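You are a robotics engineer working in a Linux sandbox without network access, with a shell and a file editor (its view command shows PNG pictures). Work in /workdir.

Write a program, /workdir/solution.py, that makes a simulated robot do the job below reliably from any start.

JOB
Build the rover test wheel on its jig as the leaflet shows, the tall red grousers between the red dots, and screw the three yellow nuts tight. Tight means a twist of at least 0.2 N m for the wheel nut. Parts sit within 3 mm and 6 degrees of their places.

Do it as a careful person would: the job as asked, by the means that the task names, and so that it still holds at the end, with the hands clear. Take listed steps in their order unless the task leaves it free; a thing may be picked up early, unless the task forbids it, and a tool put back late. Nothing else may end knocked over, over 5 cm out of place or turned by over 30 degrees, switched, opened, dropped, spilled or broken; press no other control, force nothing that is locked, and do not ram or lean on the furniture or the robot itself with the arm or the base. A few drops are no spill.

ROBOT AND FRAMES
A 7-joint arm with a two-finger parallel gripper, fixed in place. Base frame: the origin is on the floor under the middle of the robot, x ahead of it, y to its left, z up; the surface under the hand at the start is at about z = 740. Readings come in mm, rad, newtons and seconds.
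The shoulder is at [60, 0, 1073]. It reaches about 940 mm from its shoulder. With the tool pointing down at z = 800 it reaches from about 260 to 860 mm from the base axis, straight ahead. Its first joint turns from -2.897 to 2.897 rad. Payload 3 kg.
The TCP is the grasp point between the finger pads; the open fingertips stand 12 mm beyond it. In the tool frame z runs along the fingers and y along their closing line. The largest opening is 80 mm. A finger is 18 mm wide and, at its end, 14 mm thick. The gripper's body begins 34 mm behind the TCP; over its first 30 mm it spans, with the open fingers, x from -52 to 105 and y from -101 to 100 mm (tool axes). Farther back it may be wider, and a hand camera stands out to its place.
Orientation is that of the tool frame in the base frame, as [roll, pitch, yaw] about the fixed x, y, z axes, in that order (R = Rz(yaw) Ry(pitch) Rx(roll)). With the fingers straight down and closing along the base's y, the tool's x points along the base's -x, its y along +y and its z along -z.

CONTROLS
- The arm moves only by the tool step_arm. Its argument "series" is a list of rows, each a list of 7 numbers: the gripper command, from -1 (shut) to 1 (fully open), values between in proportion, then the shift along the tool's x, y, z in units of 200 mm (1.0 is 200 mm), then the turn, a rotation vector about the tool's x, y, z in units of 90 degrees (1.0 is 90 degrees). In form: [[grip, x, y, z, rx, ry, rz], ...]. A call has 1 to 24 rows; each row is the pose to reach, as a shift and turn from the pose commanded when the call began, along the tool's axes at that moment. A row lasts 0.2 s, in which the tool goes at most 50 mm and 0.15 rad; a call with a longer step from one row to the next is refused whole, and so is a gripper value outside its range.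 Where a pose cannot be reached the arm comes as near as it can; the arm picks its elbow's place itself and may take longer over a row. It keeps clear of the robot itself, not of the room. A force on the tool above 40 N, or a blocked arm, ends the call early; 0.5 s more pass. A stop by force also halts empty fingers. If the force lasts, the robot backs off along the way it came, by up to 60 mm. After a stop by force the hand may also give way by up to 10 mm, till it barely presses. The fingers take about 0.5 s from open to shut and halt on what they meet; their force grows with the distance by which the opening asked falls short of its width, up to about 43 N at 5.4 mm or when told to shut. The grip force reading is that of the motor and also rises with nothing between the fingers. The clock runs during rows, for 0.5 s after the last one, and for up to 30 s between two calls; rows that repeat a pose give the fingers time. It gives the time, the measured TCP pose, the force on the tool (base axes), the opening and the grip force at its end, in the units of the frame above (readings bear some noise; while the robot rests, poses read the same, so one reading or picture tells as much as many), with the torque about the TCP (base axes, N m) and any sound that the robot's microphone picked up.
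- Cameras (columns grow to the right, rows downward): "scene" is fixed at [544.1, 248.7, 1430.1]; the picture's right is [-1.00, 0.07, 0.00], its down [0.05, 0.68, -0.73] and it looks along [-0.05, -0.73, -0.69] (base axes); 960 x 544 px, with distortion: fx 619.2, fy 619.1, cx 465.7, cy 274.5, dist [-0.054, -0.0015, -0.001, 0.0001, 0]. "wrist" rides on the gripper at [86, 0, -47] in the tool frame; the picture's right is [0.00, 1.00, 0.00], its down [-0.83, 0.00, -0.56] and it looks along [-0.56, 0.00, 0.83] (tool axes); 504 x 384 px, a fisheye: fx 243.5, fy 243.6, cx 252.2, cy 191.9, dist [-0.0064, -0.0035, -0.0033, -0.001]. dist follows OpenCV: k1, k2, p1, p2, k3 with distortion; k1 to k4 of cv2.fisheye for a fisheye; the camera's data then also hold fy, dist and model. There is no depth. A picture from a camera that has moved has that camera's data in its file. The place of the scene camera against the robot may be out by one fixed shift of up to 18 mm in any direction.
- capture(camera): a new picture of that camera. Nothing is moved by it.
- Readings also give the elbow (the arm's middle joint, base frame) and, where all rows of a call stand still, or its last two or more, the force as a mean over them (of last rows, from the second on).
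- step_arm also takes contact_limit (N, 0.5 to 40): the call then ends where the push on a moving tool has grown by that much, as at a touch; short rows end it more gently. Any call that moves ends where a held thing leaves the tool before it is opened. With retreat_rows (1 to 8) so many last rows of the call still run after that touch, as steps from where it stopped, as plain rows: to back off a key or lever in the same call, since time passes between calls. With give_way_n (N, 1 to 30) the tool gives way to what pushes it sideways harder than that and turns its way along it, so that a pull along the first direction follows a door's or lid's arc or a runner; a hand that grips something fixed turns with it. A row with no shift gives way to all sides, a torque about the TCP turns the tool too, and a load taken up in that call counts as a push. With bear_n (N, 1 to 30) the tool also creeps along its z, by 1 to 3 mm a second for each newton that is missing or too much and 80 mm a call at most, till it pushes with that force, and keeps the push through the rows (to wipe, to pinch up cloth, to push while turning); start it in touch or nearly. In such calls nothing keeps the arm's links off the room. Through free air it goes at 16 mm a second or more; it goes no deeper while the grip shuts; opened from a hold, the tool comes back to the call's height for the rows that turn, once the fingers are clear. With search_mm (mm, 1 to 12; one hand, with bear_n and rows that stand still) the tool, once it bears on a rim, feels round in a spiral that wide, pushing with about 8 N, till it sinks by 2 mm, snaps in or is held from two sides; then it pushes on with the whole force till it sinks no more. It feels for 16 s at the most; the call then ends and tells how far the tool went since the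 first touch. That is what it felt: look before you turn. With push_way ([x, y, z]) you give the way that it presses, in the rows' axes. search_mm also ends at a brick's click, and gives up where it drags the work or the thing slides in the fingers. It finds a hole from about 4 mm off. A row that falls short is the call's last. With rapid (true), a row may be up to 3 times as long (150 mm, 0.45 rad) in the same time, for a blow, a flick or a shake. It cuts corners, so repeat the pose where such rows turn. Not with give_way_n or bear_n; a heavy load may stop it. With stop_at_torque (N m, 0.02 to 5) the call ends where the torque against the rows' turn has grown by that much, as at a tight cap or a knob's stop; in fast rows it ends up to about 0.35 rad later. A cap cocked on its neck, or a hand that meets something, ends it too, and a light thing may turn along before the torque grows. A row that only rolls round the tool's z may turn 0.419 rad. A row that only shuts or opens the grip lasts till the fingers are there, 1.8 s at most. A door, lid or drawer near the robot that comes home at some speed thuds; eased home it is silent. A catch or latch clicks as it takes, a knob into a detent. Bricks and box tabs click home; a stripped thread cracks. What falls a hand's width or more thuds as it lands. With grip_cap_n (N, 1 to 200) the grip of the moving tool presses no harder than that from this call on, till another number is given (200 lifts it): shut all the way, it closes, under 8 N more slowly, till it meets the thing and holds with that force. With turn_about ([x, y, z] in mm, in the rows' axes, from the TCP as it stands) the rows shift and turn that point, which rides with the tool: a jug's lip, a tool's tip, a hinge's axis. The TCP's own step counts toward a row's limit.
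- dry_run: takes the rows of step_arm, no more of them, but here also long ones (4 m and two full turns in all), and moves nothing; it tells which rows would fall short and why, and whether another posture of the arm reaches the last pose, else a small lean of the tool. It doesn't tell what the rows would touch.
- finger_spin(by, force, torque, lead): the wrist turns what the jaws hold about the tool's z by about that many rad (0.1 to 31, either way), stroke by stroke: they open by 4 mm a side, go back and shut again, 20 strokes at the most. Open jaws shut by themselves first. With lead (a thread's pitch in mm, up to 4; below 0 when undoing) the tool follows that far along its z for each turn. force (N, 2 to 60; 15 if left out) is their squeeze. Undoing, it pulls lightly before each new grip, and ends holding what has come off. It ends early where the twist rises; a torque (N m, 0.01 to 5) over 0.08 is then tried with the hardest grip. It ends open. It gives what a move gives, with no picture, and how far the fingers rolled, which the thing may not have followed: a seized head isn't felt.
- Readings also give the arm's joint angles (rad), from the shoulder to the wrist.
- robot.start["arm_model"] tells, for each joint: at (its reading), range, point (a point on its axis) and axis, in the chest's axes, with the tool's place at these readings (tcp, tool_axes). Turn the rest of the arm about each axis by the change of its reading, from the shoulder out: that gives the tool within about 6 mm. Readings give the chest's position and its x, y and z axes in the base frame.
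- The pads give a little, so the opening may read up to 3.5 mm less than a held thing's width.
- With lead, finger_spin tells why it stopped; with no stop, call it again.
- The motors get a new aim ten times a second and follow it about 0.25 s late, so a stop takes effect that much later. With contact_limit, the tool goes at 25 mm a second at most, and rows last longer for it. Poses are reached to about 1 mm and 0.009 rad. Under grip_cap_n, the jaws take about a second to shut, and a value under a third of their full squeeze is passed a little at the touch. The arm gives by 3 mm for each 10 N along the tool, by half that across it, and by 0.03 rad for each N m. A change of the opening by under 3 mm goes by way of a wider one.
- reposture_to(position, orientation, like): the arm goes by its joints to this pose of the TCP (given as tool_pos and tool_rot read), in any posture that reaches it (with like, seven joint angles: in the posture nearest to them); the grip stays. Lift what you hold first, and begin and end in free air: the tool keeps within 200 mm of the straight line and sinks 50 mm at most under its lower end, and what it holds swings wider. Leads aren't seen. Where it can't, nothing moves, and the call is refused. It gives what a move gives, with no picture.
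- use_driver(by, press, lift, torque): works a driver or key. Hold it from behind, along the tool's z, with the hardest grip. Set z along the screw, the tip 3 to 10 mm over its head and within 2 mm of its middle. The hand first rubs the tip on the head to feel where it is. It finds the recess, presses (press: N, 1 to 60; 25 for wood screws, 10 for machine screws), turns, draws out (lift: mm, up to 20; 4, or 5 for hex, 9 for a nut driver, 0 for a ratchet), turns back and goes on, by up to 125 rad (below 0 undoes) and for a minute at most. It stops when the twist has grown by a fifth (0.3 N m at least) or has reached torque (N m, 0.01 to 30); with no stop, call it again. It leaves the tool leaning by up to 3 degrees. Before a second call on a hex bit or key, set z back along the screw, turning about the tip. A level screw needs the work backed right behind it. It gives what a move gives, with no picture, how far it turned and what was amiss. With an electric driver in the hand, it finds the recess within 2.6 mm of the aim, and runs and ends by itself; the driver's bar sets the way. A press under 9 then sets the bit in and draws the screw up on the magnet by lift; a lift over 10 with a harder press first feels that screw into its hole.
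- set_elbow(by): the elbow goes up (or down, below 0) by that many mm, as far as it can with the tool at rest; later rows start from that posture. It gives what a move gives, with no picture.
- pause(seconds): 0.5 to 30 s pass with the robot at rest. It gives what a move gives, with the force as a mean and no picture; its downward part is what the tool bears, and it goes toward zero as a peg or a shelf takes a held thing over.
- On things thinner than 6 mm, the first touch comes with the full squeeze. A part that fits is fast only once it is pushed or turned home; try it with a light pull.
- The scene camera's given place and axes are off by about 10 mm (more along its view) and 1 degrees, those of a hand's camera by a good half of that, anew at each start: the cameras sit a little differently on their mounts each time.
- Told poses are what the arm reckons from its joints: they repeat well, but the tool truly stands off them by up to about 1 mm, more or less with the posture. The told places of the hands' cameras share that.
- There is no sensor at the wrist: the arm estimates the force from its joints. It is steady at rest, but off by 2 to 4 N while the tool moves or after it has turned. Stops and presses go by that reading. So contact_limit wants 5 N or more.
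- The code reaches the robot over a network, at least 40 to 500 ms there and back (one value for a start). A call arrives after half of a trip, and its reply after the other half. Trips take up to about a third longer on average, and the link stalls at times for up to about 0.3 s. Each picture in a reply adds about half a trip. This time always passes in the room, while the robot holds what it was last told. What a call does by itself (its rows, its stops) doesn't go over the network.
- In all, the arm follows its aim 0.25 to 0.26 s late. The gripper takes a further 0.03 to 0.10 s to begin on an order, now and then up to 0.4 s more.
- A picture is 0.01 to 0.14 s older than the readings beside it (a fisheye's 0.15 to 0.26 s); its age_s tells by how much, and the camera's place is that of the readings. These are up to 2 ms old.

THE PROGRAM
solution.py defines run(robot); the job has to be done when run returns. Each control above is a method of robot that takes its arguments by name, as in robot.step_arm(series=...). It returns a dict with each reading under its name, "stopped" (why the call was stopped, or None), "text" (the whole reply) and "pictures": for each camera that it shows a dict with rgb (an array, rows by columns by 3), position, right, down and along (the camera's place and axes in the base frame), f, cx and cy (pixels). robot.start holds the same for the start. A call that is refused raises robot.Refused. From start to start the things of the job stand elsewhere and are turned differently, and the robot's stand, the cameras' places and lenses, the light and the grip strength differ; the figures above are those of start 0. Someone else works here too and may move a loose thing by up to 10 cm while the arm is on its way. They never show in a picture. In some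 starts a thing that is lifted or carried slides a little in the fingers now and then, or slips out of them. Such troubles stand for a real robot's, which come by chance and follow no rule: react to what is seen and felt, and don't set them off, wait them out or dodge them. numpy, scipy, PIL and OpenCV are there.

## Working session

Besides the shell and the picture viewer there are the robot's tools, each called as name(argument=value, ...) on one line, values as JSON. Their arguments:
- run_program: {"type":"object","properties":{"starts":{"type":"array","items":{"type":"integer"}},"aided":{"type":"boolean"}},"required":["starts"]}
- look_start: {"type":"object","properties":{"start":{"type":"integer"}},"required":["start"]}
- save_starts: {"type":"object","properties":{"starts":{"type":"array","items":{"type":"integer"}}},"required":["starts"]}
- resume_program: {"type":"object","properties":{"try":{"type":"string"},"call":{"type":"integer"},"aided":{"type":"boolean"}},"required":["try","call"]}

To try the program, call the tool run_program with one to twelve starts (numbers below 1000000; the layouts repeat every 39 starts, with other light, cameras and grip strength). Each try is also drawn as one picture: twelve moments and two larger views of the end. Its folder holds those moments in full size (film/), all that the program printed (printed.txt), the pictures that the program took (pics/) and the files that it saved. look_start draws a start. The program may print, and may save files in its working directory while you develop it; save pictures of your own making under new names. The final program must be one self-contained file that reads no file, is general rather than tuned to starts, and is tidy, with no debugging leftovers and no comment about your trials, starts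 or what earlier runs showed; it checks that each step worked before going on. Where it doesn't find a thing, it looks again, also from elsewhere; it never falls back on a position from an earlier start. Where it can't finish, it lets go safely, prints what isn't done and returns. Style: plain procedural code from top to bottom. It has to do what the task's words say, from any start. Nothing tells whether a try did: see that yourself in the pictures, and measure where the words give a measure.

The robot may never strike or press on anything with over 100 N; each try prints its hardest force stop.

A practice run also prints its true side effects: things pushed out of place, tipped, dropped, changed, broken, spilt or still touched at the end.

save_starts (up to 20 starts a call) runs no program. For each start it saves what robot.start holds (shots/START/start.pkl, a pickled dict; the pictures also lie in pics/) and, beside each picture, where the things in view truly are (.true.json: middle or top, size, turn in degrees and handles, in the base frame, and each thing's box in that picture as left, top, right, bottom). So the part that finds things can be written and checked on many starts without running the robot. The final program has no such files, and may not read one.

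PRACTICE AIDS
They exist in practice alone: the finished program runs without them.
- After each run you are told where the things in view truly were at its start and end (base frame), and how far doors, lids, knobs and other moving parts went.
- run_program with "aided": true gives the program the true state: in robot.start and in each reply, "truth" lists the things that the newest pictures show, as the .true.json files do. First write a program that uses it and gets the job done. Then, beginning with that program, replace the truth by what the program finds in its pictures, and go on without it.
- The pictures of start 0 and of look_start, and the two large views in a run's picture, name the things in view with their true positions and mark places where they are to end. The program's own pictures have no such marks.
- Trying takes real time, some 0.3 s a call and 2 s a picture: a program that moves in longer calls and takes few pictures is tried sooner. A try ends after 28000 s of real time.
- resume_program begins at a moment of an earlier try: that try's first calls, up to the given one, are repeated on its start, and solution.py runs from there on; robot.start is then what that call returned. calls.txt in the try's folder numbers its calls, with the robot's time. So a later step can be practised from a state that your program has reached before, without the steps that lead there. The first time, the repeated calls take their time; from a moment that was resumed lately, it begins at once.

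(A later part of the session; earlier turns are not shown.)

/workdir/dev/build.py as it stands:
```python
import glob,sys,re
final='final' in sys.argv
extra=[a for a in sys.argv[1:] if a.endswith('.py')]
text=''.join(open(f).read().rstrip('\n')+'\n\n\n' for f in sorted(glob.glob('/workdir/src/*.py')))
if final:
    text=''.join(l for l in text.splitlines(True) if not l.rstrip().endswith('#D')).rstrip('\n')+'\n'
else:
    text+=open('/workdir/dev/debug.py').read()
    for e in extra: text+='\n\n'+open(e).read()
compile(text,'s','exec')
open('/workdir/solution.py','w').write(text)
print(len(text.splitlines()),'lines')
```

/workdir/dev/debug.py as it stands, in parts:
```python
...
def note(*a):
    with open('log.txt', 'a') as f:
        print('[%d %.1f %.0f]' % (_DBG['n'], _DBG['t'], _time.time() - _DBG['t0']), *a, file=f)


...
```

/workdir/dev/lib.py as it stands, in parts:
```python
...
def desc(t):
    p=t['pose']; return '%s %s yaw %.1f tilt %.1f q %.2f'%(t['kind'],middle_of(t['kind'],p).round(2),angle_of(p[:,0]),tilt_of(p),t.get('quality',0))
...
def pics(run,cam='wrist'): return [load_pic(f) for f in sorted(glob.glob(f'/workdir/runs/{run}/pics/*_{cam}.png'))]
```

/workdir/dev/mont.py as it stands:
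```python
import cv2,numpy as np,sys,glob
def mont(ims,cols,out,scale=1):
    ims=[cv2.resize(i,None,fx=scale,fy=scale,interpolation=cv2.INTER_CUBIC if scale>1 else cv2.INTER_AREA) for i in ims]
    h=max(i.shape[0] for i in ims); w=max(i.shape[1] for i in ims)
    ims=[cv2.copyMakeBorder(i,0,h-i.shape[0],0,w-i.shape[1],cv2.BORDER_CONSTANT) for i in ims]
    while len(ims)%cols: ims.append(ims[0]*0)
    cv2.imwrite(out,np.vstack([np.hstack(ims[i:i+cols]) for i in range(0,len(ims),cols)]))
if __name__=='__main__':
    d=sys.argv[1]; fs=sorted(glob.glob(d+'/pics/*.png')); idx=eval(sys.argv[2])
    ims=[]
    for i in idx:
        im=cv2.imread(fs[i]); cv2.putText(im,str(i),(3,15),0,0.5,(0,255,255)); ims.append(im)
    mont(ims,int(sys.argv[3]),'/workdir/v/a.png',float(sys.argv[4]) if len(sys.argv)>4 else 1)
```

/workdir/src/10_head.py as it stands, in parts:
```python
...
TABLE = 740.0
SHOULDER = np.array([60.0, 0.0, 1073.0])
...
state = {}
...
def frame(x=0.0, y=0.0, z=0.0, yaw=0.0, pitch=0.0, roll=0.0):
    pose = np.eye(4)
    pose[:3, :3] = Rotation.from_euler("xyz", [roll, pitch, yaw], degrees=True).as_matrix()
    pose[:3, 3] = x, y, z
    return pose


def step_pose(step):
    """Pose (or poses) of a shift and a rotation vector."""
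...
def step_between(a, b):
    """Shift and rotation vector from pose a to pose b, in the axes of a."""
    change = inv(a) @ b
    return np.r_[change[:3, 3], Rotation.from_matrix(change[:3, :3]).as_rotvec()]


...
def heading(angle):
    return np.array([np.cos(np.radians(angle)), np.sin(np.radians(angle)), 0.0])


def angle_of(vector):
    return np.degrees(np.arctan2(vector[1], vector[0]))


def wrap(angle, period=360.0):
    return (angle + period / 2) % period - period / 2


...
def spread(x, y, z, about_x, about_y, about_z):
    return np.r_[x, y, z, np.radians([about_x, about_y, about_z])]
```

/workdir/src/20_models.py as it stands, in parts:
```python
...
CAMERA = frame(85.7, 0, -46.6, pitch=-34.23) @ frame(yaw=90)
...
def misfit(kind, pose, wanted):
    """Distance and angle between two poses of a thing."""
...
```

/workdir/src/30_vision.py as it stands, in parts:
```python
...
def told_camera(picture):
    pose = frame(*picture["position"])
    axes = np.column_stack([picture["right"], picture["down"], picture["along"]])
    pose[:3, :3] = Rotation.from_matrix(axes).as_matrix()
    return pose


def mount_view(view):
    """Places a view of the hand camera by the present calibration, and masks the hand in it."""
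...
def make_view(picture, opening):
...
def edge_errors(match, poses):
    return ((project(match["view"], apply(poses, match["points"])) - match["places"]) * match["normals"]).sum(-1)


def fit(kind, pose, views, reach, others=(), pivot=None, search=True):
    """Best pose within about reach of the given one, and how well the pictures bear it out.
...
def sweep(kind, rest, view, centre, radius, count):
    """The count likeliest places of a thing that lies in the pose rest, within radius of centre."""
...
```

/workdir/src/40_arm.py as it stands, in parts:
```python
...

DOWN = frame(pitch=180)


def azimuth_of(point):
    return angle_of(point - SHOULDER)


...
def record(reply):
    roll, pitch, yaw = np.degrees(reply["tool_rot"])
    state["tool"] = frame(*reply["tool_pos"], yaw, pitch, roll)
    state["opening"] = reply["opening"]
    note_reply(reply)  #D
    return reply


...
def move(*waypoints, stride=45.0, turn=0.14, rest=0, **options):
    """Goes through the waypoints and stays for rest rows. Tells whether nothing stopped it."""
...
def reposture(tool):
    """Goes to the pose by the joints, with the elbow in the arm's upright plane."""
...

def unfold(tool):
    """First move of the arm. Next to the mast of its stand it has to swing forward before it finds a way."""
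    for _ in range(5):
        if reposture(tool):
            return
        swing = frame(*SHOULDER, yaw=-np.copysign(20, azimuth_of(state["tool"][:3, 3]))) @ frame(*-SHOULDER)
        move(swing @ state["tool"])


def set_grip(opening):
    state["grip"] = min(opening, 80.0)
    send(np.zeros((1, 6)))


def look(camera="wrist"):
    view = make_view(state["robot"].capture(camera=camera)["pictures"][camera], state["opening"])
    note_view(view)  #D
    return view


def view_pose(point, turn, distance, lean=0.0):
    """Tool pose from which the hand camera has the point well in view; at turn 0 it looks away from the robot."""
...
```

View /workdir/v/a.png

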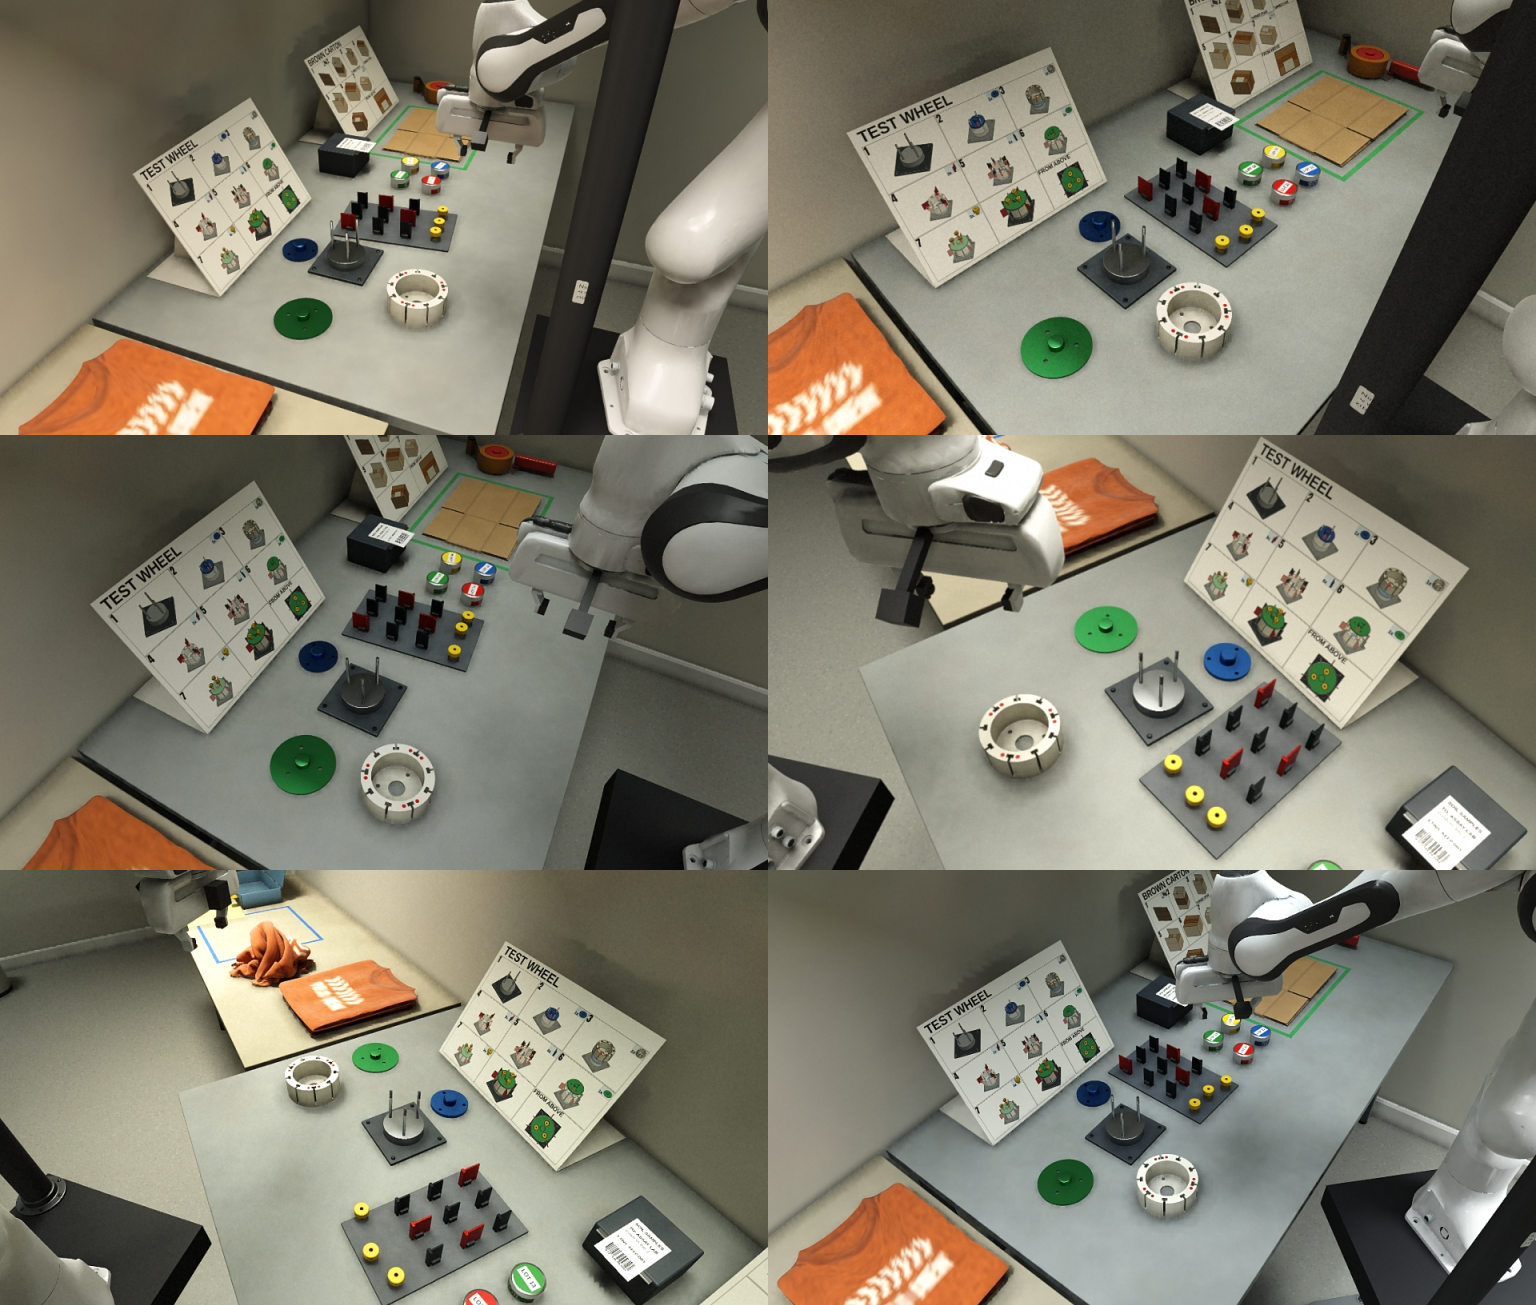

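```bash
cd /workdir && cat > dev/x_pole.py <<'E'
def run(robot):
    state.update(robot=robot,grip=80.0,mount=np.zeros(6),camera_shift=np.zeros(3))
    record(robot.start)
    T=view_pose(np.array([50,660,740.]),0,340)
    def dry(tag,P):
        rows=[[1.0,*(s[:3]/200).tolist(),*(s[3:]/(np.pi/2)).tolist()] for s in [step_between(state['tool'],p) for p in P]]
        t=robot.dry_run(series=rows)['text'][:200].replace('\n',' '); note(tag,t); return 'short' not in t
    def at(az,r,z,yaw): return frame(*(SHOULDER+r*heading(az))[:2],z,yaw)@DOWN
    a0=azimuth_of(state['tool'][:3,3])
    for way in ([(140,540,1100,20),(185,500,1150,90),(185,130,1330,90),(60,130,1330,60)],
                [(140,540,1100,20),(185,500,1150,90),(200,200,1300,90),(185,100,1350,90),(120,100,1350,90),(60,100,1350,60)],
                [(140,540,1100,20),(185,500,1150,90),(200,200,1300,140),(185,130,1330,140),(140,130,1330,140),(100,130,1330,100),(60,160,1300,60)]):
        P=[at(*w) for w in way]
        ok=dry(str(way),P)
        if ok: break
    for p in P:
        move(p)
        if reposture(T): break
    look('scene')
E
python3 dev/build.py dev/x_pole.py
```

```text
682 lines
```

run_program(starts=[14,32])

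```text
start 14: the program ran to its end; ended at 6 s after 10 calls; force stops 0; side effects: none; picture: runs/016_start14/film.png
truly, at the start (base frame, mm): hub flange middle [58.0, 559.0, 752.0], turned 120.0 degrees; slotted rim middle [-96.0, 606.0, 765.0], turned -5.0 degrees; tall grouser middle [270.0, 559.0, 768.0], turned 83.0 degrees; low grouser middle [217.0, 560.0, 768.0], turned 83.0 degrees; low grouser middle [320.0, 548.0, 768.0], turned 83.0 degrees; tall grouser middle [329.0, 620.0, 768.0], turned 83.0 degrees; low grouser middle [225.0, 627.0, 768.0], turned 83.0 degrees; low grouser middle [277.0, 620.0, 768.0], turned 83.0 degrees; tall grouser middle [234.0, 699.0, 768.0], turned 83.0 degrees; low grouser middle [285.0, 687.0, 768.0], turned 83.0 degrees; low grouser middle [337.0, 681.0, 768.0], turned 83.0 degrees; keeper disc middle [-74.0, 783.0, 748.0], turned -164.0 degrees; wheel nut middle [210.0, 476.0, 759.0], turned -144.0 degrees; wheel nut middle [267.0, 472.0, 759.0], turned 140.0 degrees; wheel nut middle [315.0, 477.0, 759.0], turned 173.0 degrees
truly, at the end (base frame, mm): hub flange middle [58.0, 559.0, 752.0], turned 120.0 degrees; slotted rim middle [-96.0, 606.0, 765.0], turned -5.0 degrees; tall grouser middle [270.0, 559.0, 768.0], turned 83.0 degrees; low grouser middle [217.0, 560.0, 768.0], turned 83.0 degrees; low grouser middle [320.0, 548.0, 768.0], turned 83.0 degrees; tall grouser middle [329.0, 620.0, 768.0], turned 83.0 degrees; low grouser middle [225.0, 627.0, 768.0], turned 83.0 degrees; low grouser middle [277.0, 620.0, 768.0], turned 83.0 degrees; tall grouser middle [234.0, 699.0, 768.0], turned 83.0 degrees; low grouser middle [285.0, 687.0, 768.0], turned 83.0 degrees; low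 grouser middle [337.0, 681.0, 768.0], turned 83.0 degrees; keeper disc middle [-74.0, 783.0, 748.0], turned -164.0 degrees; wheel nut middle [210.0, 476.0, 759.0], turned -144.0 degrees; wheel nut middle [267.0, 472.0, 759.0], turned 140.0 degrees; wheel nut middle [315.0, 477.0, 759.0], turned 173.0 degrees

start 32: the program ran to its end; ended at 6 s after 10 calls; force stops 0; side effects: none; picture: runs/016_start32/film.png
truly, at the start (base frame, mm): hub flange middle [55.0, 774.0, 752.0], turned 90.0 degrees; slotted rim middle [-119.0, 455.0, 765.0], turned -13.0 degrees; tall grouser middle [217.0, 574.0, 768.0], turned 87.0 degrees; low grouser middle [164.0, 571.0, 768.0], turned 87.0 degrees; low grouser middle [268.0, 566.0, 768.0], turned 87.0 degrees; tall grouser middle [272.0, 638.0, 768.0], turned 87.0 degrees; low grouser middle [167.0, 638.0, 768.0], turned 87.0 degrees; low grouser middle [219.0, 635.0, 768.0], turned 87.0 degrees; tall grouser middle [171.0, 710.0, 768.0], turned 87.0 degrees; low grouser middle [222.0, 702.0, 768.0], turned 87.0 degrees; low grouser middle [274.0, 700.0, 768.0], turned 87.0 degrees; keeper disc middle [-235.0, 712.0, 748.0], turned 134.0 degrees; wheel nut middle [158.0, 500.0, 759.0], turned 177.0 degrees; wheel nut middle [215.0, 509.0, 759.0], turned 111.0 degrees; wheel nut middle [268.0, 495.0, 759.0], turned 177.0 degrees
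truly, at the end (base frame, mm): hub flange middle [55.0, 774.0, 752.0], turned 90.0 degrees; slotted rim middle [-119.0, 455.0, 765.0], turned -13.0 degrees; tall grouser middle [217.0, 574.0, 768.0], turned 87.0 degrees; low grouser middle [164.0, 571.0, 768.0], turned 87.0 degrees; low grouser middle [268.0, 566.0, 768.0], turned 87.0 degrees; tall grouser middle [272.0, 638.0, 768.0], turned 87.0 degrees; low grouser middle [167.0, 638.0, 768.0], turned 87.0 degrees; low grouser middle [219.0, 635.0, 768.0], turned 87.0 degrees; tall grouser middle [171.0, 710.0, 768.0], turned 87.0 degrees; low grouser middle [222.0, 702.0, 768.0], turned 87.0 degrees; low grouser middle [274.0, 700.0, 768.0], turned 87.0 degrees; keeper disc middle [-235.0, 712.0, 748.0], turned 134.0 degrees; wheel nut middle [158.0, 500.0, 759.0], turned 177.0 degrees; wheel nut middle [215.0, 509.0, 759.0], turned 111.0 degrees; wheel nut middle [268.0, 495.0, 759.0], turned 177.0 degrees
```

```bash
cd /workdir && for s in 14 32; do echo $s; cut -c1-420 runs/016_start$s/log.txt | head -29; done
```

```text
14
[0 0.0 0]     . [-161.6, 339.6, 1093.0] F [0.0, 0.0, 0.0] op 80.0 0.0 q [ 1.1 -0.8  0.9  2.4  0.6  1.3  1.6]  
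[0 0.0 0] [(140, 540, 1100, 20), (185, 500, 1150, 90), (185, 130, 1330, 90), (60, 130, 1330, 60)] every row is in reach
[1 1.8 1]     . [-354.2, 346.9, 1100.9] F [0.9, -0.4, 2.2] op 80.0 0.1 q [ 0.9 -0.5  1.4  2.   0.5  1.3  1.7]  
[1 1.8 4] reposture refused
[2 3.8 5]     . [-367.0, 288.1, 1107.5] F [-1.0, -1.9, 1.7] op 80.0 0.0 q [ 0.5 -1.7  0.9  2.   1.4  2.2  2.1]  {'out of reach, approached as far as the arm can': 'row 6 (row 6: joint 2, 7 at its end (1 is at the shoulder); short by 4.0 mm and 0.052 rad)'}
[2 3.8 7] reposture refused
[3 4.7 7]     . [-365.5, 288.3, 1107.5] F [-0.5, -0.2, 0.7] op 80.0 0.1 q [ 0.5 -1.7  0.9  2.   1.4  2.2  2.1]  {'out of reach, approached as far as the arm can': 'row 1 (row 1: joint 2, 7 at its end (1 is at the shoulder); short by 5.0 mm and 0.14 rad)'}
[3 4.7 9] reposture refused
[4 5.6 10]     . [-363.3, 287.8, 1108.6] F [-1.3, -1.2, 1.3] op 80.0 0.2 q [ 0.5 -1.7  0.9  2.   1.4  2.2  2.1]  {'out of reach, approached as far as the arm can': 'row 1 (row 1: joint 2, 7 at its end (1 is at the shoulder); short by 14.0 mm and 0.14 rad)'}
[4 5.6 12] reposture refused
32
[0 0.0 0]     . [-223.8, 344.4, 1072.3] F [0.0, 0.0, 0.0] op 80.0 0.1 q [ 1.1 -0.7  1.1  2.4  0.6  1.2  1.8]  
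[0 0.0 0] [(140, 540, 1100, 20), (185, 500, 1150, 90), (185, 130, 1330, 90), (60, 130, 1330, 60)] every row is in reach
[1 1.5 1]     . [-353.9, 347.1, 1100.8] F [0.5, 1.0, -0.3] op 80.0 0.1 q [ 0.9 -0.5  1.4  2.   0.5  1.2  1.7]  
[1 1.5 3] reposture refused
[2 3.6 4]     . [-365.1, 287.5, 1107.7] F [0.8, 0.4, 0.0] op 80.0 0.1 q [ 0.5 -1.7  0.9  2.   1.4  2.2  2.1]  {'out of reach, approached as far as the arm can': 'row 6 (row 6: joint 2, 7 at its end (1 is at the shoulder); short by 4.0 mm and 0.052 rad)'}
[2 3.6 6] reposture refused
[3 4.5 7]     . [-364.5, 287.1, 1108.7] F [1.0, 1.4, -0.6] op 80.0 0.1 q [ 0.5 -1.7  0.9  2.   1.4  2.2  2.1]  {'out of reach, approached as far as the arm can': 'row 1 (row 1: joint 2, 7 at its end (1 is at the shoulder); short by 5.0 mm and 0.14 rad)'}
[3 4.5 8] reposture refused
[4 5.5 9]     . [-361.6, 287.4, 1108.8] F [0.6, 1.6, -0.1] op 80.0 0.1 q [ 0.5 -1.7  0.9  2.   1.4  2.2  2.1]  {'out of reach, approached as far as the arm can': 'row 1 (row 1: joint 2, 7 at its end (1 is at the shoulder); short by 14.0 mm and 0.14 rad)'}
[4 5.5 10] reposture refused
```

```bash
cd /workdir && python3 - <<'E'
s=open('src/40_arm.py').read()
s=s.replace("    return angle_of(point - SHOULDER)\n","    return wrap(angle_of(point - SHOULDER) - 30) + 30\n")
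a=s.index("def unfold"); b=s.index("def set_grip")
s=s[:a]+'''def unfold(tool):
    """First move of the arm. If the forearm is hooked behind the mast on the robot's own stand,
    the hand is led back round the mast and over the shoulder."""
    if not reposture(tool) and azimuth_of(state["tool"][:3, 3]) > 100:
        move(*[frame(*(SHOULDER + radius * heading(azimuth))[:2], height, yaw) @ DOWN
               for azimuth, radius, height, yaw in ROUND_THE_MAST])
        reposture(tool)
    move(tool, rest=1)


'''+s[b:]
s=s.replace('''DOWN = frame(pitch=180)
''','''DOWN = frame(pitch=180)
ROUND_THE_MAST = [(140, 540, 1100, 30), (185, 500, 1150, 90), (185, 130, 1330, 90), (60, 130, 1330, 60)]
''')
open('src/40_arm.py','w').write(s)
E
python3 dev/build.py dev/x_survey.py
```

```text
685 lines
```

run_program(starts=[14,32])

```text
start 14: the program ran to its end; ended at 35 s after 19 calls; force stops 0; side effects: none; picture: runs/017_start14/film.png
truly, at the start (base frame, mm): hub flange middle [58.0, 559.0, 752.0], turned 120.0 degrees; slotted rim middle [-96.0, 606.0, 765.0], turned -5.0 degrees; tall grouser middle [270.0, 559.0, 768.0], turned 83.0 degrees; low grouser middle [217.0, 560.0, 768.0], turned 83.0 degrees; low grouser middle [320.0, 548.0, 768.0], turned 83.0 degrees; tall grouser middle [329.0, 620.0, 768.0], turned 83.0 degrees; low grouser middle [225.0, 627.0, 768.0], turned 83.0 degrees; low grouser middle [277.0, 620.0, 768.0], turned 83.0 degrees; tall grouser middle [234.0, 699.0, 768.0], turned 83.0 degrees; low grouser middle [285.0, 687.0, 768.0], turned 83.0 degrees; low grouser middle [337.0, 681.0, 768.0], turned 83.0 degrees; keeper disc middle [-74.0, 783.0, 748.0], turned -164.0 degrees; wheel nut middle [210.0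, 476.0, 759.0], turned -144.0 degrees; wheel nut middle [267.0, 472.0, 759.0], turned 140.0 degrees; wheel nut middle [315.0, 477.0, 759.0], turned 173.0 degrees
truly, at the end (base frame, mm): hub flange middle [58.0, 559.0, 752.0], turned 120.0 degrees; slotted rim middle [-96.0, 606.0, 765.0], turned -5.0 degrees; tall grouser middle [270.0, 559.0, 768.0], turned 83.0 degrees; low grouser middle [217.0, 560.0, 768.0], turned 83.0 degrees; low grouser middle [320.0, 548.0, 768.0], turned 83.0 degrees; tall grouser middle [329.0, 620.0, 768.0], turned 83.0 degrees; low grouser middle [225.0, 627.0, 768.0], turned 83.0 degrees; low grouser middle [277.0, 620.0, 768.0], turned 83.0 degrees; tall grouser middle [234.0, 699.0, 768.0], turned 83.0 degrees; low grouser middle [285.0, 687.0, 768.0], turned 83.0 degrees; low grouser middle [337.0, 681.0, 768.0], turned 83.0 degrees; keeper disc middle [-74.0, 783.0, 748.0], turned -164.0 degrees; wheel nut middle [210.0, 476.0, 759.0], turned -144.0 degrees; wheel nut middle [267.0, 472.0, 759.0], turned 140.0 degrees; wheel nut middle [315.0, 477.0, 759.0], turned 173.0 degrees; parts board middle [273.0, 588.0, 748.0], turned -7.0 degrees

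start 32: the program ran to its end; ended at 36 s after 19 calls; force stops 0; side effects: none; picture: runs/017_start32/film.png
truly, at the start (base frame, mm): hub flange middle [55.0, 774.0, 752.0], turned 90.0 degrees; slotted rim middle [-119.0, 455.0, 765.0], turned -13.0 degrees; tall grouser middle [217.0, 574.0, 768.0], turned 87.0 degrees; low grouser middle [164.0, 571.0, 768.0], turned 87.0 degrees; low grouser middle [268.0, 566.0, 768.0], turned 87.0 degrees; tall grouser middle [272.0, 638.0, 768.0], turned 87.0 degrees; low grouser middle [167.0, 638.0, 768.0], turned 87.0 degrees; low grouser middle [219.0, 635.0, 768.0], turned 87.0 degrees; tall grouser middle [171.0, 710.0, 768.0], turned 87.0 degrees; low grouser middle [222.0, 702.0, 768.0], turned 87.0 degrees; low grouser middle [274.0, 700.0, 768.0], turned 87.0 degrees; keeper disc middle [-235.0, 712.0, 748.0], turned 134.0 degrees; wheel nut middle [158.0, 500.0, 759.0], turned 177.0 degrees; wheel nut middle [215.0, 509.0, 759.0], turned 111.0 degrees; wheel nut middle [268.0, 495.0, 759.0], turned 177.0 degrees
truly, at the end (base frame, mm): hub flange middle [55.0, 774.0, 752.0], turned 90.0 degrees; slotted rim middle [-119.0, 455.0, 765.0], turned -13.0 degrees; tall grouser middle [217.0, 574.0, 768.0], turned 87.0 degrees; low grouser middle [164.0, 571.0, 768.0], turned 87.0 degrees; low grouser middle [268.0, 566.0, 768.0], turned 87.0 degrees; tall grouser middle [272.0, 638.0, 768.0], turned 87.0 degrees; low grouser middle [167.0, 638.0, 768.0], turned 87.0 degrees; low grouser middle [219.0, 635.0, 768.0], turned 87.0 degrees; tall grouser middle [171.0, 710.0, 768.0], turned 87.0 degrees; low grouser middle [222.0, 702.0, 768.0], turned 87.0 degrees; low grouser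 middle [274.0, 700.0, 768.0], turned 87.0 degrees; keeper disc middle [-235.0, 712.0, 748.0], turned 134.0 degrees; wheel nut middle [158.0, 500.0, 759.0], turned 177.0 degrees; wheel nut middle [215.0, 509.0, 759.0], turned 111.0 degrees; wheel nut middle [268.0, 495.0, 759.0], turned 177.0 degrees; parts board middle [218.0, 602.0, 748.0], turned -3.0 degrees
```

```bash
cd /workdir && for s in 14 32; do echo $s; cut -c1-220 runs/017_start$s/log.txt | head -29; done
```

```text
14
[0 0.0 0]     . [-161.6, 339.6, 1093.0] F [0.0, 0.0, 0.0] op 80.0 0.0 q [ 1.1 -0.8  0.9  2.4  0.6  1.3  1.6]  
[0 0.0 1] jig [ 72.49 680.09 790.2 ] yaw -89.1 tilt 0.8 q 0.57 board [261.83 583.23 739.9 ] yaw 84.0 tilt 0.6 q 0.67
[0 0.0 3] reposture refused
[1 6.5 7]     . [-70.0, -12.2, 1330.2] F [1.4, -0.9, 2.5] op 80.0 0.1 q [ 2.3 -1.2  0.2  2.2  0.2  2.2  0.9]  
[2 8.3 8]     . [125.1, 111.4, 1330.3] F [0.8, -1.6, 3.3] op 80.0 0.0 q [ 2.2 -1.3 -0.2  2.2 -0.3  2.2  0.9]  
[3 11.6 10]     . [72.0, 638.0, 1009.1] F [1.9, -1.0, 1.6] op 80.0 0.1 q [ 1.5  0.3  0.   1.8 -0.   1.   0. ]  
[4 12.6 11]     . [71.2, 638.1, 1008.0] F [0.2, 1.3, 2.5] op 80.0 0.2 q [ 1.5  0.3  0.   1.8 -0.   1.   0. ]  
[5 13.6 12]     . [71.9, 637.0, 1008.8] F [1.3, 0.2, 2.3] op 80.0 0.1 q [ 1.5  0.3  0.   1.8 -0.   1.  -0. ]  
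[6 13.6 13] jig [ 81.34 687.3  790.32] yaw 90.4 tilt 0.7 q 0.71
[7 17.3 15]     . [84.2, 687.6, 927.2] F [-0.1, -0.9, 0.9] op 80.0 0.1 q [ 1.7  0.6 -0.1  1.6  0.1  1.   1.4]  
[9 21.2 19]     . [81.3, 705.6, 896.6] F [2.3, -0.7, 3.1] op 80.0 0.1 q [ 1.5  1.   0.1  1.  -0.1  1.5  0. ]  
[11 25.2 22]     . [78.1, 688.0, 927.5] F [1.3, 2.2, 3.5] op 80.0 0.0 q [ 1.2  0.6  0.4  1.6 -0.3  1.  -1.4]  
[13 28.6 26]     . [81.7, 695.5, 955.4] F [0.0, 0.6, 3.5] op 80.0 0.1 q [ 1.   0.7  0.6  1.6 -0.4  1.1 -2.8]  
[15 32.4 29]     . [275.5, 591.2, 915.7] F [1.2, -0.7, 3.2] op 80.0 0.0 q [ 0.9  0.4  0.3  1.9 -0.2  0.8 -1.5]  
[17 35.3 32]     . [270.7, 579.9, 934.3] F [0.9, -0.5, 2.0] op 80.0 0.0 q [ 1.1  0.4  0.1  1.9 -0.1  0.8 -0.3]  
32
[0 0.0 0]     . [-223.8, 344.4, 1072.3] F [0.0, 0.0, 0.0] op 80.0 0.1 q [ 1.1 -0.7  1.1  2.4  0.6  1.2  1.8]  
[0 0.0 1] jig [-13.74 655.99 782.24] yaw -89.3 tilt 0.9 q 0.56 board [218.91 624.68 731.51] yaw 88.1 tilt 1.2 q 0.44
[0 0.0 4] reposture refused
[1 6.6 7]     . [-36.4, 8.7, 1329.9] F [1.7, -1.8, 1.3] op 80.0 0.1 q [ 2.3 -1.3  0.1  2.2  0.2  2.2  0.9]  
[2 8.2 8]     . [125.3, 112.8, 1329.6] F [-0.7, -1.6, -0.4] op 80.0 0.1 q [ 2.2 -1.3 -0.2  2.2 -0.3  2.2  0.9]  
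[3 11.5 10]     . [-8.8, 615.2, 1008.8] F [1.8, -2.7, 2.1] op 80.0 0.1 q [ 1.8  0.3 -0.1  1.9  0.   1.  -0. ]  
[4 12.5 11]     . [-7.6, 615.0, 1009.0] F [2.2, -1.7, 1.2] op 80.0 0.1 q [ 1.8  0.3 -0.1  1.9  0.   1.  -0. ]  
[5 13.6 12]     . [-8.7, 615.1, 1007.8] F [3.0, -2.4, 1.8] op 80.0 0.1 q [ 1.8  0.3 -0.1  1.9  0.   1.  -0. ]  
[6 13.6 14] jig [ -9.23 633.83 792.93] yaw -0.5 tilt 0.5 q 0.57
[7 17.4 16]     . [-6.0, 634.0, 927.1] F [1.1, -0.8, -0.3] op 80.0 0.1 q [ 1.9  0.4 -0.3  1.9  0.1  0.9  1.4]  
[9 21.4 19]     . [-15.7, 691.4, 897.9] F [2.5, -2.1, 0.4] op 80.0 0.1 q [ 1.7  0.9  0.   1.1 -0.   1.5  0. ]  
[11 25.4 23]     . [-12.1, 634.5, 926.8] F [2.9, -0.8, 2.5] op 80.0 0.1 q [ 1.4  0.4  0.3  1.9 -0.2  0.9 -1.5]  
[13 28.9 26]     . [-9.3, 641.9, 955.8] F [1.0, -2.1, 0.5] op 80.0 0.0 q [ 1.2  0.5  0.5  1.8 -0.3  0.9 -2.9]  
[15 33.0 29]     . [227.1, 600.6, 914.7] F [2.0, -1.9, 2.5] op 80.0 0.0 q [ 1.2  0.4  0.1  1.9 -0.1  0.8 -1.5]  
[17 36.0 32]     . [223.8, 591.0, 934.4] F [2.0, -0.8, 0.9] op 80.0 0.0 q [ 1.3  0.4 -0.   2.   0.   0.8 -0.4]  
```

```bash
cd /workdir && cat > src/35_calibration.py <<'E'
def best_of(fits):
    return max(fits, key=lambda found: found["quality"])


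def aim_point(view):
    """Where the camera's axis meets the table."""
    camera = view["camera"]
    return camera[:3, 3] + camera[:3, 2] * (TABLE - camera[2, 3]) / camera[2, 2]


def spot_jig(view, centre, radius):
    """The jig in a view whose camera is only roughly placed."""
    reach = spread(6, 6, 10, 1, 1, 4)
    plate = best_of(fit("jig", pose, [view], reach) for pose in sweep("jig", np.eye(4), view, centre, radius, 3))
    return best_of(fit("jig", plate["pose"] @ frame(yaw=yaw), [view], reach / 2) for yaw in (0, 90, 180, 270))


def solve_mount(pose, matches):
    """Sets the hand camera's mount so that one level pose of the jig agrees with all views; returns that pose."""
    pose = frame(*pose[:2, 3], TABLE, angle_of(pose[:, 0]))
    prior = np.r_[spread(10, 10, 10, 1, 1, 1), spread(50, 50, 0.05, 0.01, 0.01, 20)]

    def errors(numbers):
        rows = [0.3 * numbers / prior]
        for match in matches:
            match["view"]["camera"] = match["view"]["tool"] @ CAMERA @ step_pose(numbers[:6])
            rows.append(edge_errors(match, pose @ step_pose(numbers[6:])) * np.sqrt(match["weights"]))
        return np.concatenate(rows)

    numbers = least_squares(errors, np.r_[state["mount"], np.zeros(6)], x_scale=prior).x
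    numbers = least_squares(errors, numbers, x_scale=prior, loss="soft_l1", f_scale=0.4).x
    state["mount"] = numbers[:6]
    return pose @ step_pose(numbers[6:])


def calibrate(views, centre):
    """Finds how the hand camera sits on its mount from views of the jig; returns the jig."""
    sights = [spot_jig(view, centre, 60) for view in views]
    jig = best_of(sights)
    sights = [s for s in sights if s["quality"] > 0.6 * jig["quality"] and misfit("jig", s["pose"], jig["pose"])[1] < 10]
    for reach in (spread(4, 4, 4, 1, 1, 2), spread(1, 1, 1, 0.2, 0.2, 0.5), spread(1, 1, 1, 0.2, 0.2, 0.5)):
        pose = solve_mount(jig["pose"], [sight["matches"][0] for sight in sights if sight["quality"] > 0.3])
        for view in views:
            mount_view(view)
        sights = [fit("jig", pose, [view], reach, search=reach[0] > 2) for view in views]
    note("mount", deg(state["mount"]), [(round(float(s["quality"]), 2), deg(s["step"])[:3].tolist()) for s in sights])  #D
    return fit("jig", pose, views, spread(1, 1, 0, 0, 0, 1), search=False)
E
cat >> dev/lib.py <<'E'
def note(*a): print(*a)
def deg(step): return np.r_[step[:3], np.degrees(step[3:])].round(2)
def truth(n):
    return json.load(open(f'/workdir/shots/{n%39}/pics/000_scene.true.json'))['things']
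E
cat > dev/t11.py <<'E'
from lib import *
import re
R=['010_start%d'%i for i in (0,1,2,3,5,8,12,15,20,26)]+['013_start33','017_start14','017_start32']
out={}
for run in R:
    n=int(run.split('start')[1]); s=pickle.load(open(f'../shots/{n}/start.pkl','rb'))
    state['mount']=np.zeros(6)
    state['camera_shift']=(told_camera(s['pictures']['wrist'])@inv(CAMERA))[:3,3]-s['tool_pos']
    t0=time.time()
    V=[make_view(p,80) for p in pics(run)[1:8]]
    j=spot_jig(V[0],V[0]['tool'][:3,3],150)
    j=calibrate(V[:5],j['pose'][:3,3])
    print(run,state['camera_shift'],desc(j),'%.1fs'%(time.time()-t0))
    out[run]=(state['camera_shift'],state['mount'],j['pose'])
pickle.dump(out,open('cal.pkl','wb'))
E
cd dev; python3 t11.py
```

```text
mount [ 2.2  -3.14  9.85 -0.29  0.57 -0.52] [(0.72, [0.18, -0.16, -0.25]), (0.67, [-0.11, -0.06, -0.46]), (0.72, [0.06, 0.02, 0.42]), (0.73, [-0.13, -0.11, -0.01]), (0.74, [0.07, -0.01, 0.04])]
010_start0 [-1.15  0.46  1.51] jig [ 531.67 -367.84  792.04] yaw -44.7 tilt 0.1 q 0.72 6.9s
mount [ 2.57 -5.26 11.15 -0.2  -0.18  0.12] [(0.72, [-0.12, -0.06, -0.19]), (0.68, [0.03, 0.07, 0.05]), (0.76, [-0.02, -0.02, -0.01]), (0.78, [0.14, 0.03, 0.05]), (0.77, [-0.03, -0.09, 0.34])]
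010_start1 [1.   1.12 1.4 ] jig [510.78 460.75 793.12] yaw 45.0 tilt 0.0 q 0.75 6.4s
mount [ 2.93 -3.19  8.04 -0.06  0.19 -0.42] [(0.71, [0.23, 0.24, -0.18]), (0.65, [0.06, -0.13, -0.3]), (0.71, [0.04, 0.07, 0.13]), (0.75, [0.07, -0.2, 0.07]), (0.72, [0.01, 0.2, 0.16])]
010_start2 [1.18 0.66 1.46] jig [475.36 496.06 792.04] yaw 45.4 tilt 0.0 q 0.71 6.5s
mount [-1.19  4.2  -5.04 -0.29 -0.34  0.9 ] [(0.75, [0.03, -0.02, -0.25]), (0.72, [0.05, 0.21, -0.45]), (0.74, [0.23, 0.01, 0.36]), (0.8, [0.08, -0.07, 0.17]), (0.76, [-0.18, -0.04, 0.18])]
010_start3 [ 1.16 -0.89  1.35] jig [-14.87 636.88 792.52] yaw 89.9 tilt 0.0 q 0.76 6.5s
mount [  0.97   1.47 -11.49   0.43   0.17  -0.12] [(0.68, [0.03, 0.18, -0.12]), (0.68, [0.13, -0.0, -0.47]), (0.7, [0.19, -0.02, 0.08]), (0.73, [-0.04, -0.2, 0.12]), (0.73, [-0.05, 0.4, 0.5])]
010_start5 [-0.56  1.09  1.68] jig [184.67 637.19 792.48] yaw 90.2 tilt 0.0 q 0.71 6.5s
mount [ 2.35  2.25 -4.73 -0.04 -0.04  0.1 ] [(0.68, [0.18, -0.05, -0.18]), (0.68, [-0.04, -0.07, -0.65]), (0.71, [-0.04, 0.1, 0.27]), (0.74, [0.1, -0.04, 0.28]), (0.7, [0.07, -0.01, 0.06])]
010_start8 [-1.17 -0.39  1.17] jig [474.93 566.7  791.94] yaw 44.9 tilt 0.1 q 0.71 6.5s
mount [-3.79  2.28 12.47  0.02  0.11 -0.17] [(0.74, [-0.0, -0.05, -0.08]), (0.7, [0.01, -0.03, -0.13]), (0.73, [-0.0, 0.01, 0.01]), (0.79, [0.01, 0.0, 0.04]), (0.76, [0.07, 0.05, 0.22])]
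010_start12 [0.95 0.34 1.38] jig [581.21 390.47 792.45] yaw 45.6 tilt 0.0 q 0.76 6.3s
mount [ 4.19 -1.32  0.18  0.22  0.39  0.29] [(0.72, [0.07, -0.0, -0.07]), (0.7, [0.12, -0.1, -0.43]), (0.74, [0.01, -0.01, 0.28]), (0.76, [0.05, -0.16, 0.15]), (0.76, [0.01, 0.17, 0.19])]
010_start15 [-1.37  0.64  1.75] jig [545.97 496.76 792.46] yaw 45.3 tilt 0.0 q 0.74 6.4s
mount [ 4.98  2.06  4.08 -0.36 -0.08 -0.29] [(0.77, [-0.15, -0.1, 0.36]), (0.73, [0.17, -0.16, -0.44]), (0.76, [0.06, -0.06, 0.14]), (0.81, [-0.0, -0.19, 0.24]), (0.76, [-0.01, 0.17, -0.04])]
010_start20 [-0.8   0.81  1.11] jig [636.79 315.32 792.36] yaw 0.7 tilt 0.0 q 0.77 6.4s
mount [ 3.45  3.26 -4.66 -0.5   0.66 -0.29] [(0.69, [0.01, 0.16, -0.24]), (0.71, [0.14, -0.03, -0.3]), (0.72, [-0.07, -0.01, 0.1]), (0.77, [0.11, 0.03, 0.2]), (0.76, [0.01, 0.16, 0.3])]
010_start26 [-1.12  0.61  1.17] jig [ 35.08 636.53 792.49] yaw 90.4 tilt 0.0 q 0.74 6.5s
mount [  0.68   3.1  -14.48  -0.36   0.62  -0.26] [(0.71, [0.05, -0.02, -0.0]), (0.74, [-0.1, -0.05, -0.39]), (0.74, [-0.02, 0.04, -0.12]), (0.76, [-0.06, 0.09, 0.22]), (0.76, [0.3, 0.14, 0.52])]
013_start33 [0.69 0.88 1.6 ] jig [185.99 636.4  792.42] yaw 90.0 tilt 0.1 q 0.74 6.5s
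mount [-2.18  3.87 -1.38  0.34 -0.38 -0.2 ] [(0.71, [-0.23, 0.21, -0.27]), (0.71, [0.14, 0.04, -0.58]), (0.76, [0.15, 0.04, 0.11]), (0.78, [0.12, -0.2, 0.23]), (0.75, [-0.17, 0.3, 0.34])]
017_start14 [0.7  0.91 1.8 ] jig [ 85.2  686.97 791.8 ] yaw 90.3 tilt 0.0 q 0.74 6.5s
mount [ 4.61  3.41  0.68  0.12  0.21 -0.74] [(0.74, [0.06, -0.09, 0.12]), (0.7, [0.12, 0.05, -0.38]), (0.7, [-0.04, -0.1, 0.32]), (0.73, [0.0, 0.02, -0.0]), (0.73, [-0.02, 0.05, 0.25])]
017_start32 [ 0.74 -0.85  1.68] jig [-14.64 637.14 792.57] yaw 90.3 tilt 0.2 q 0.73 6.5s
```

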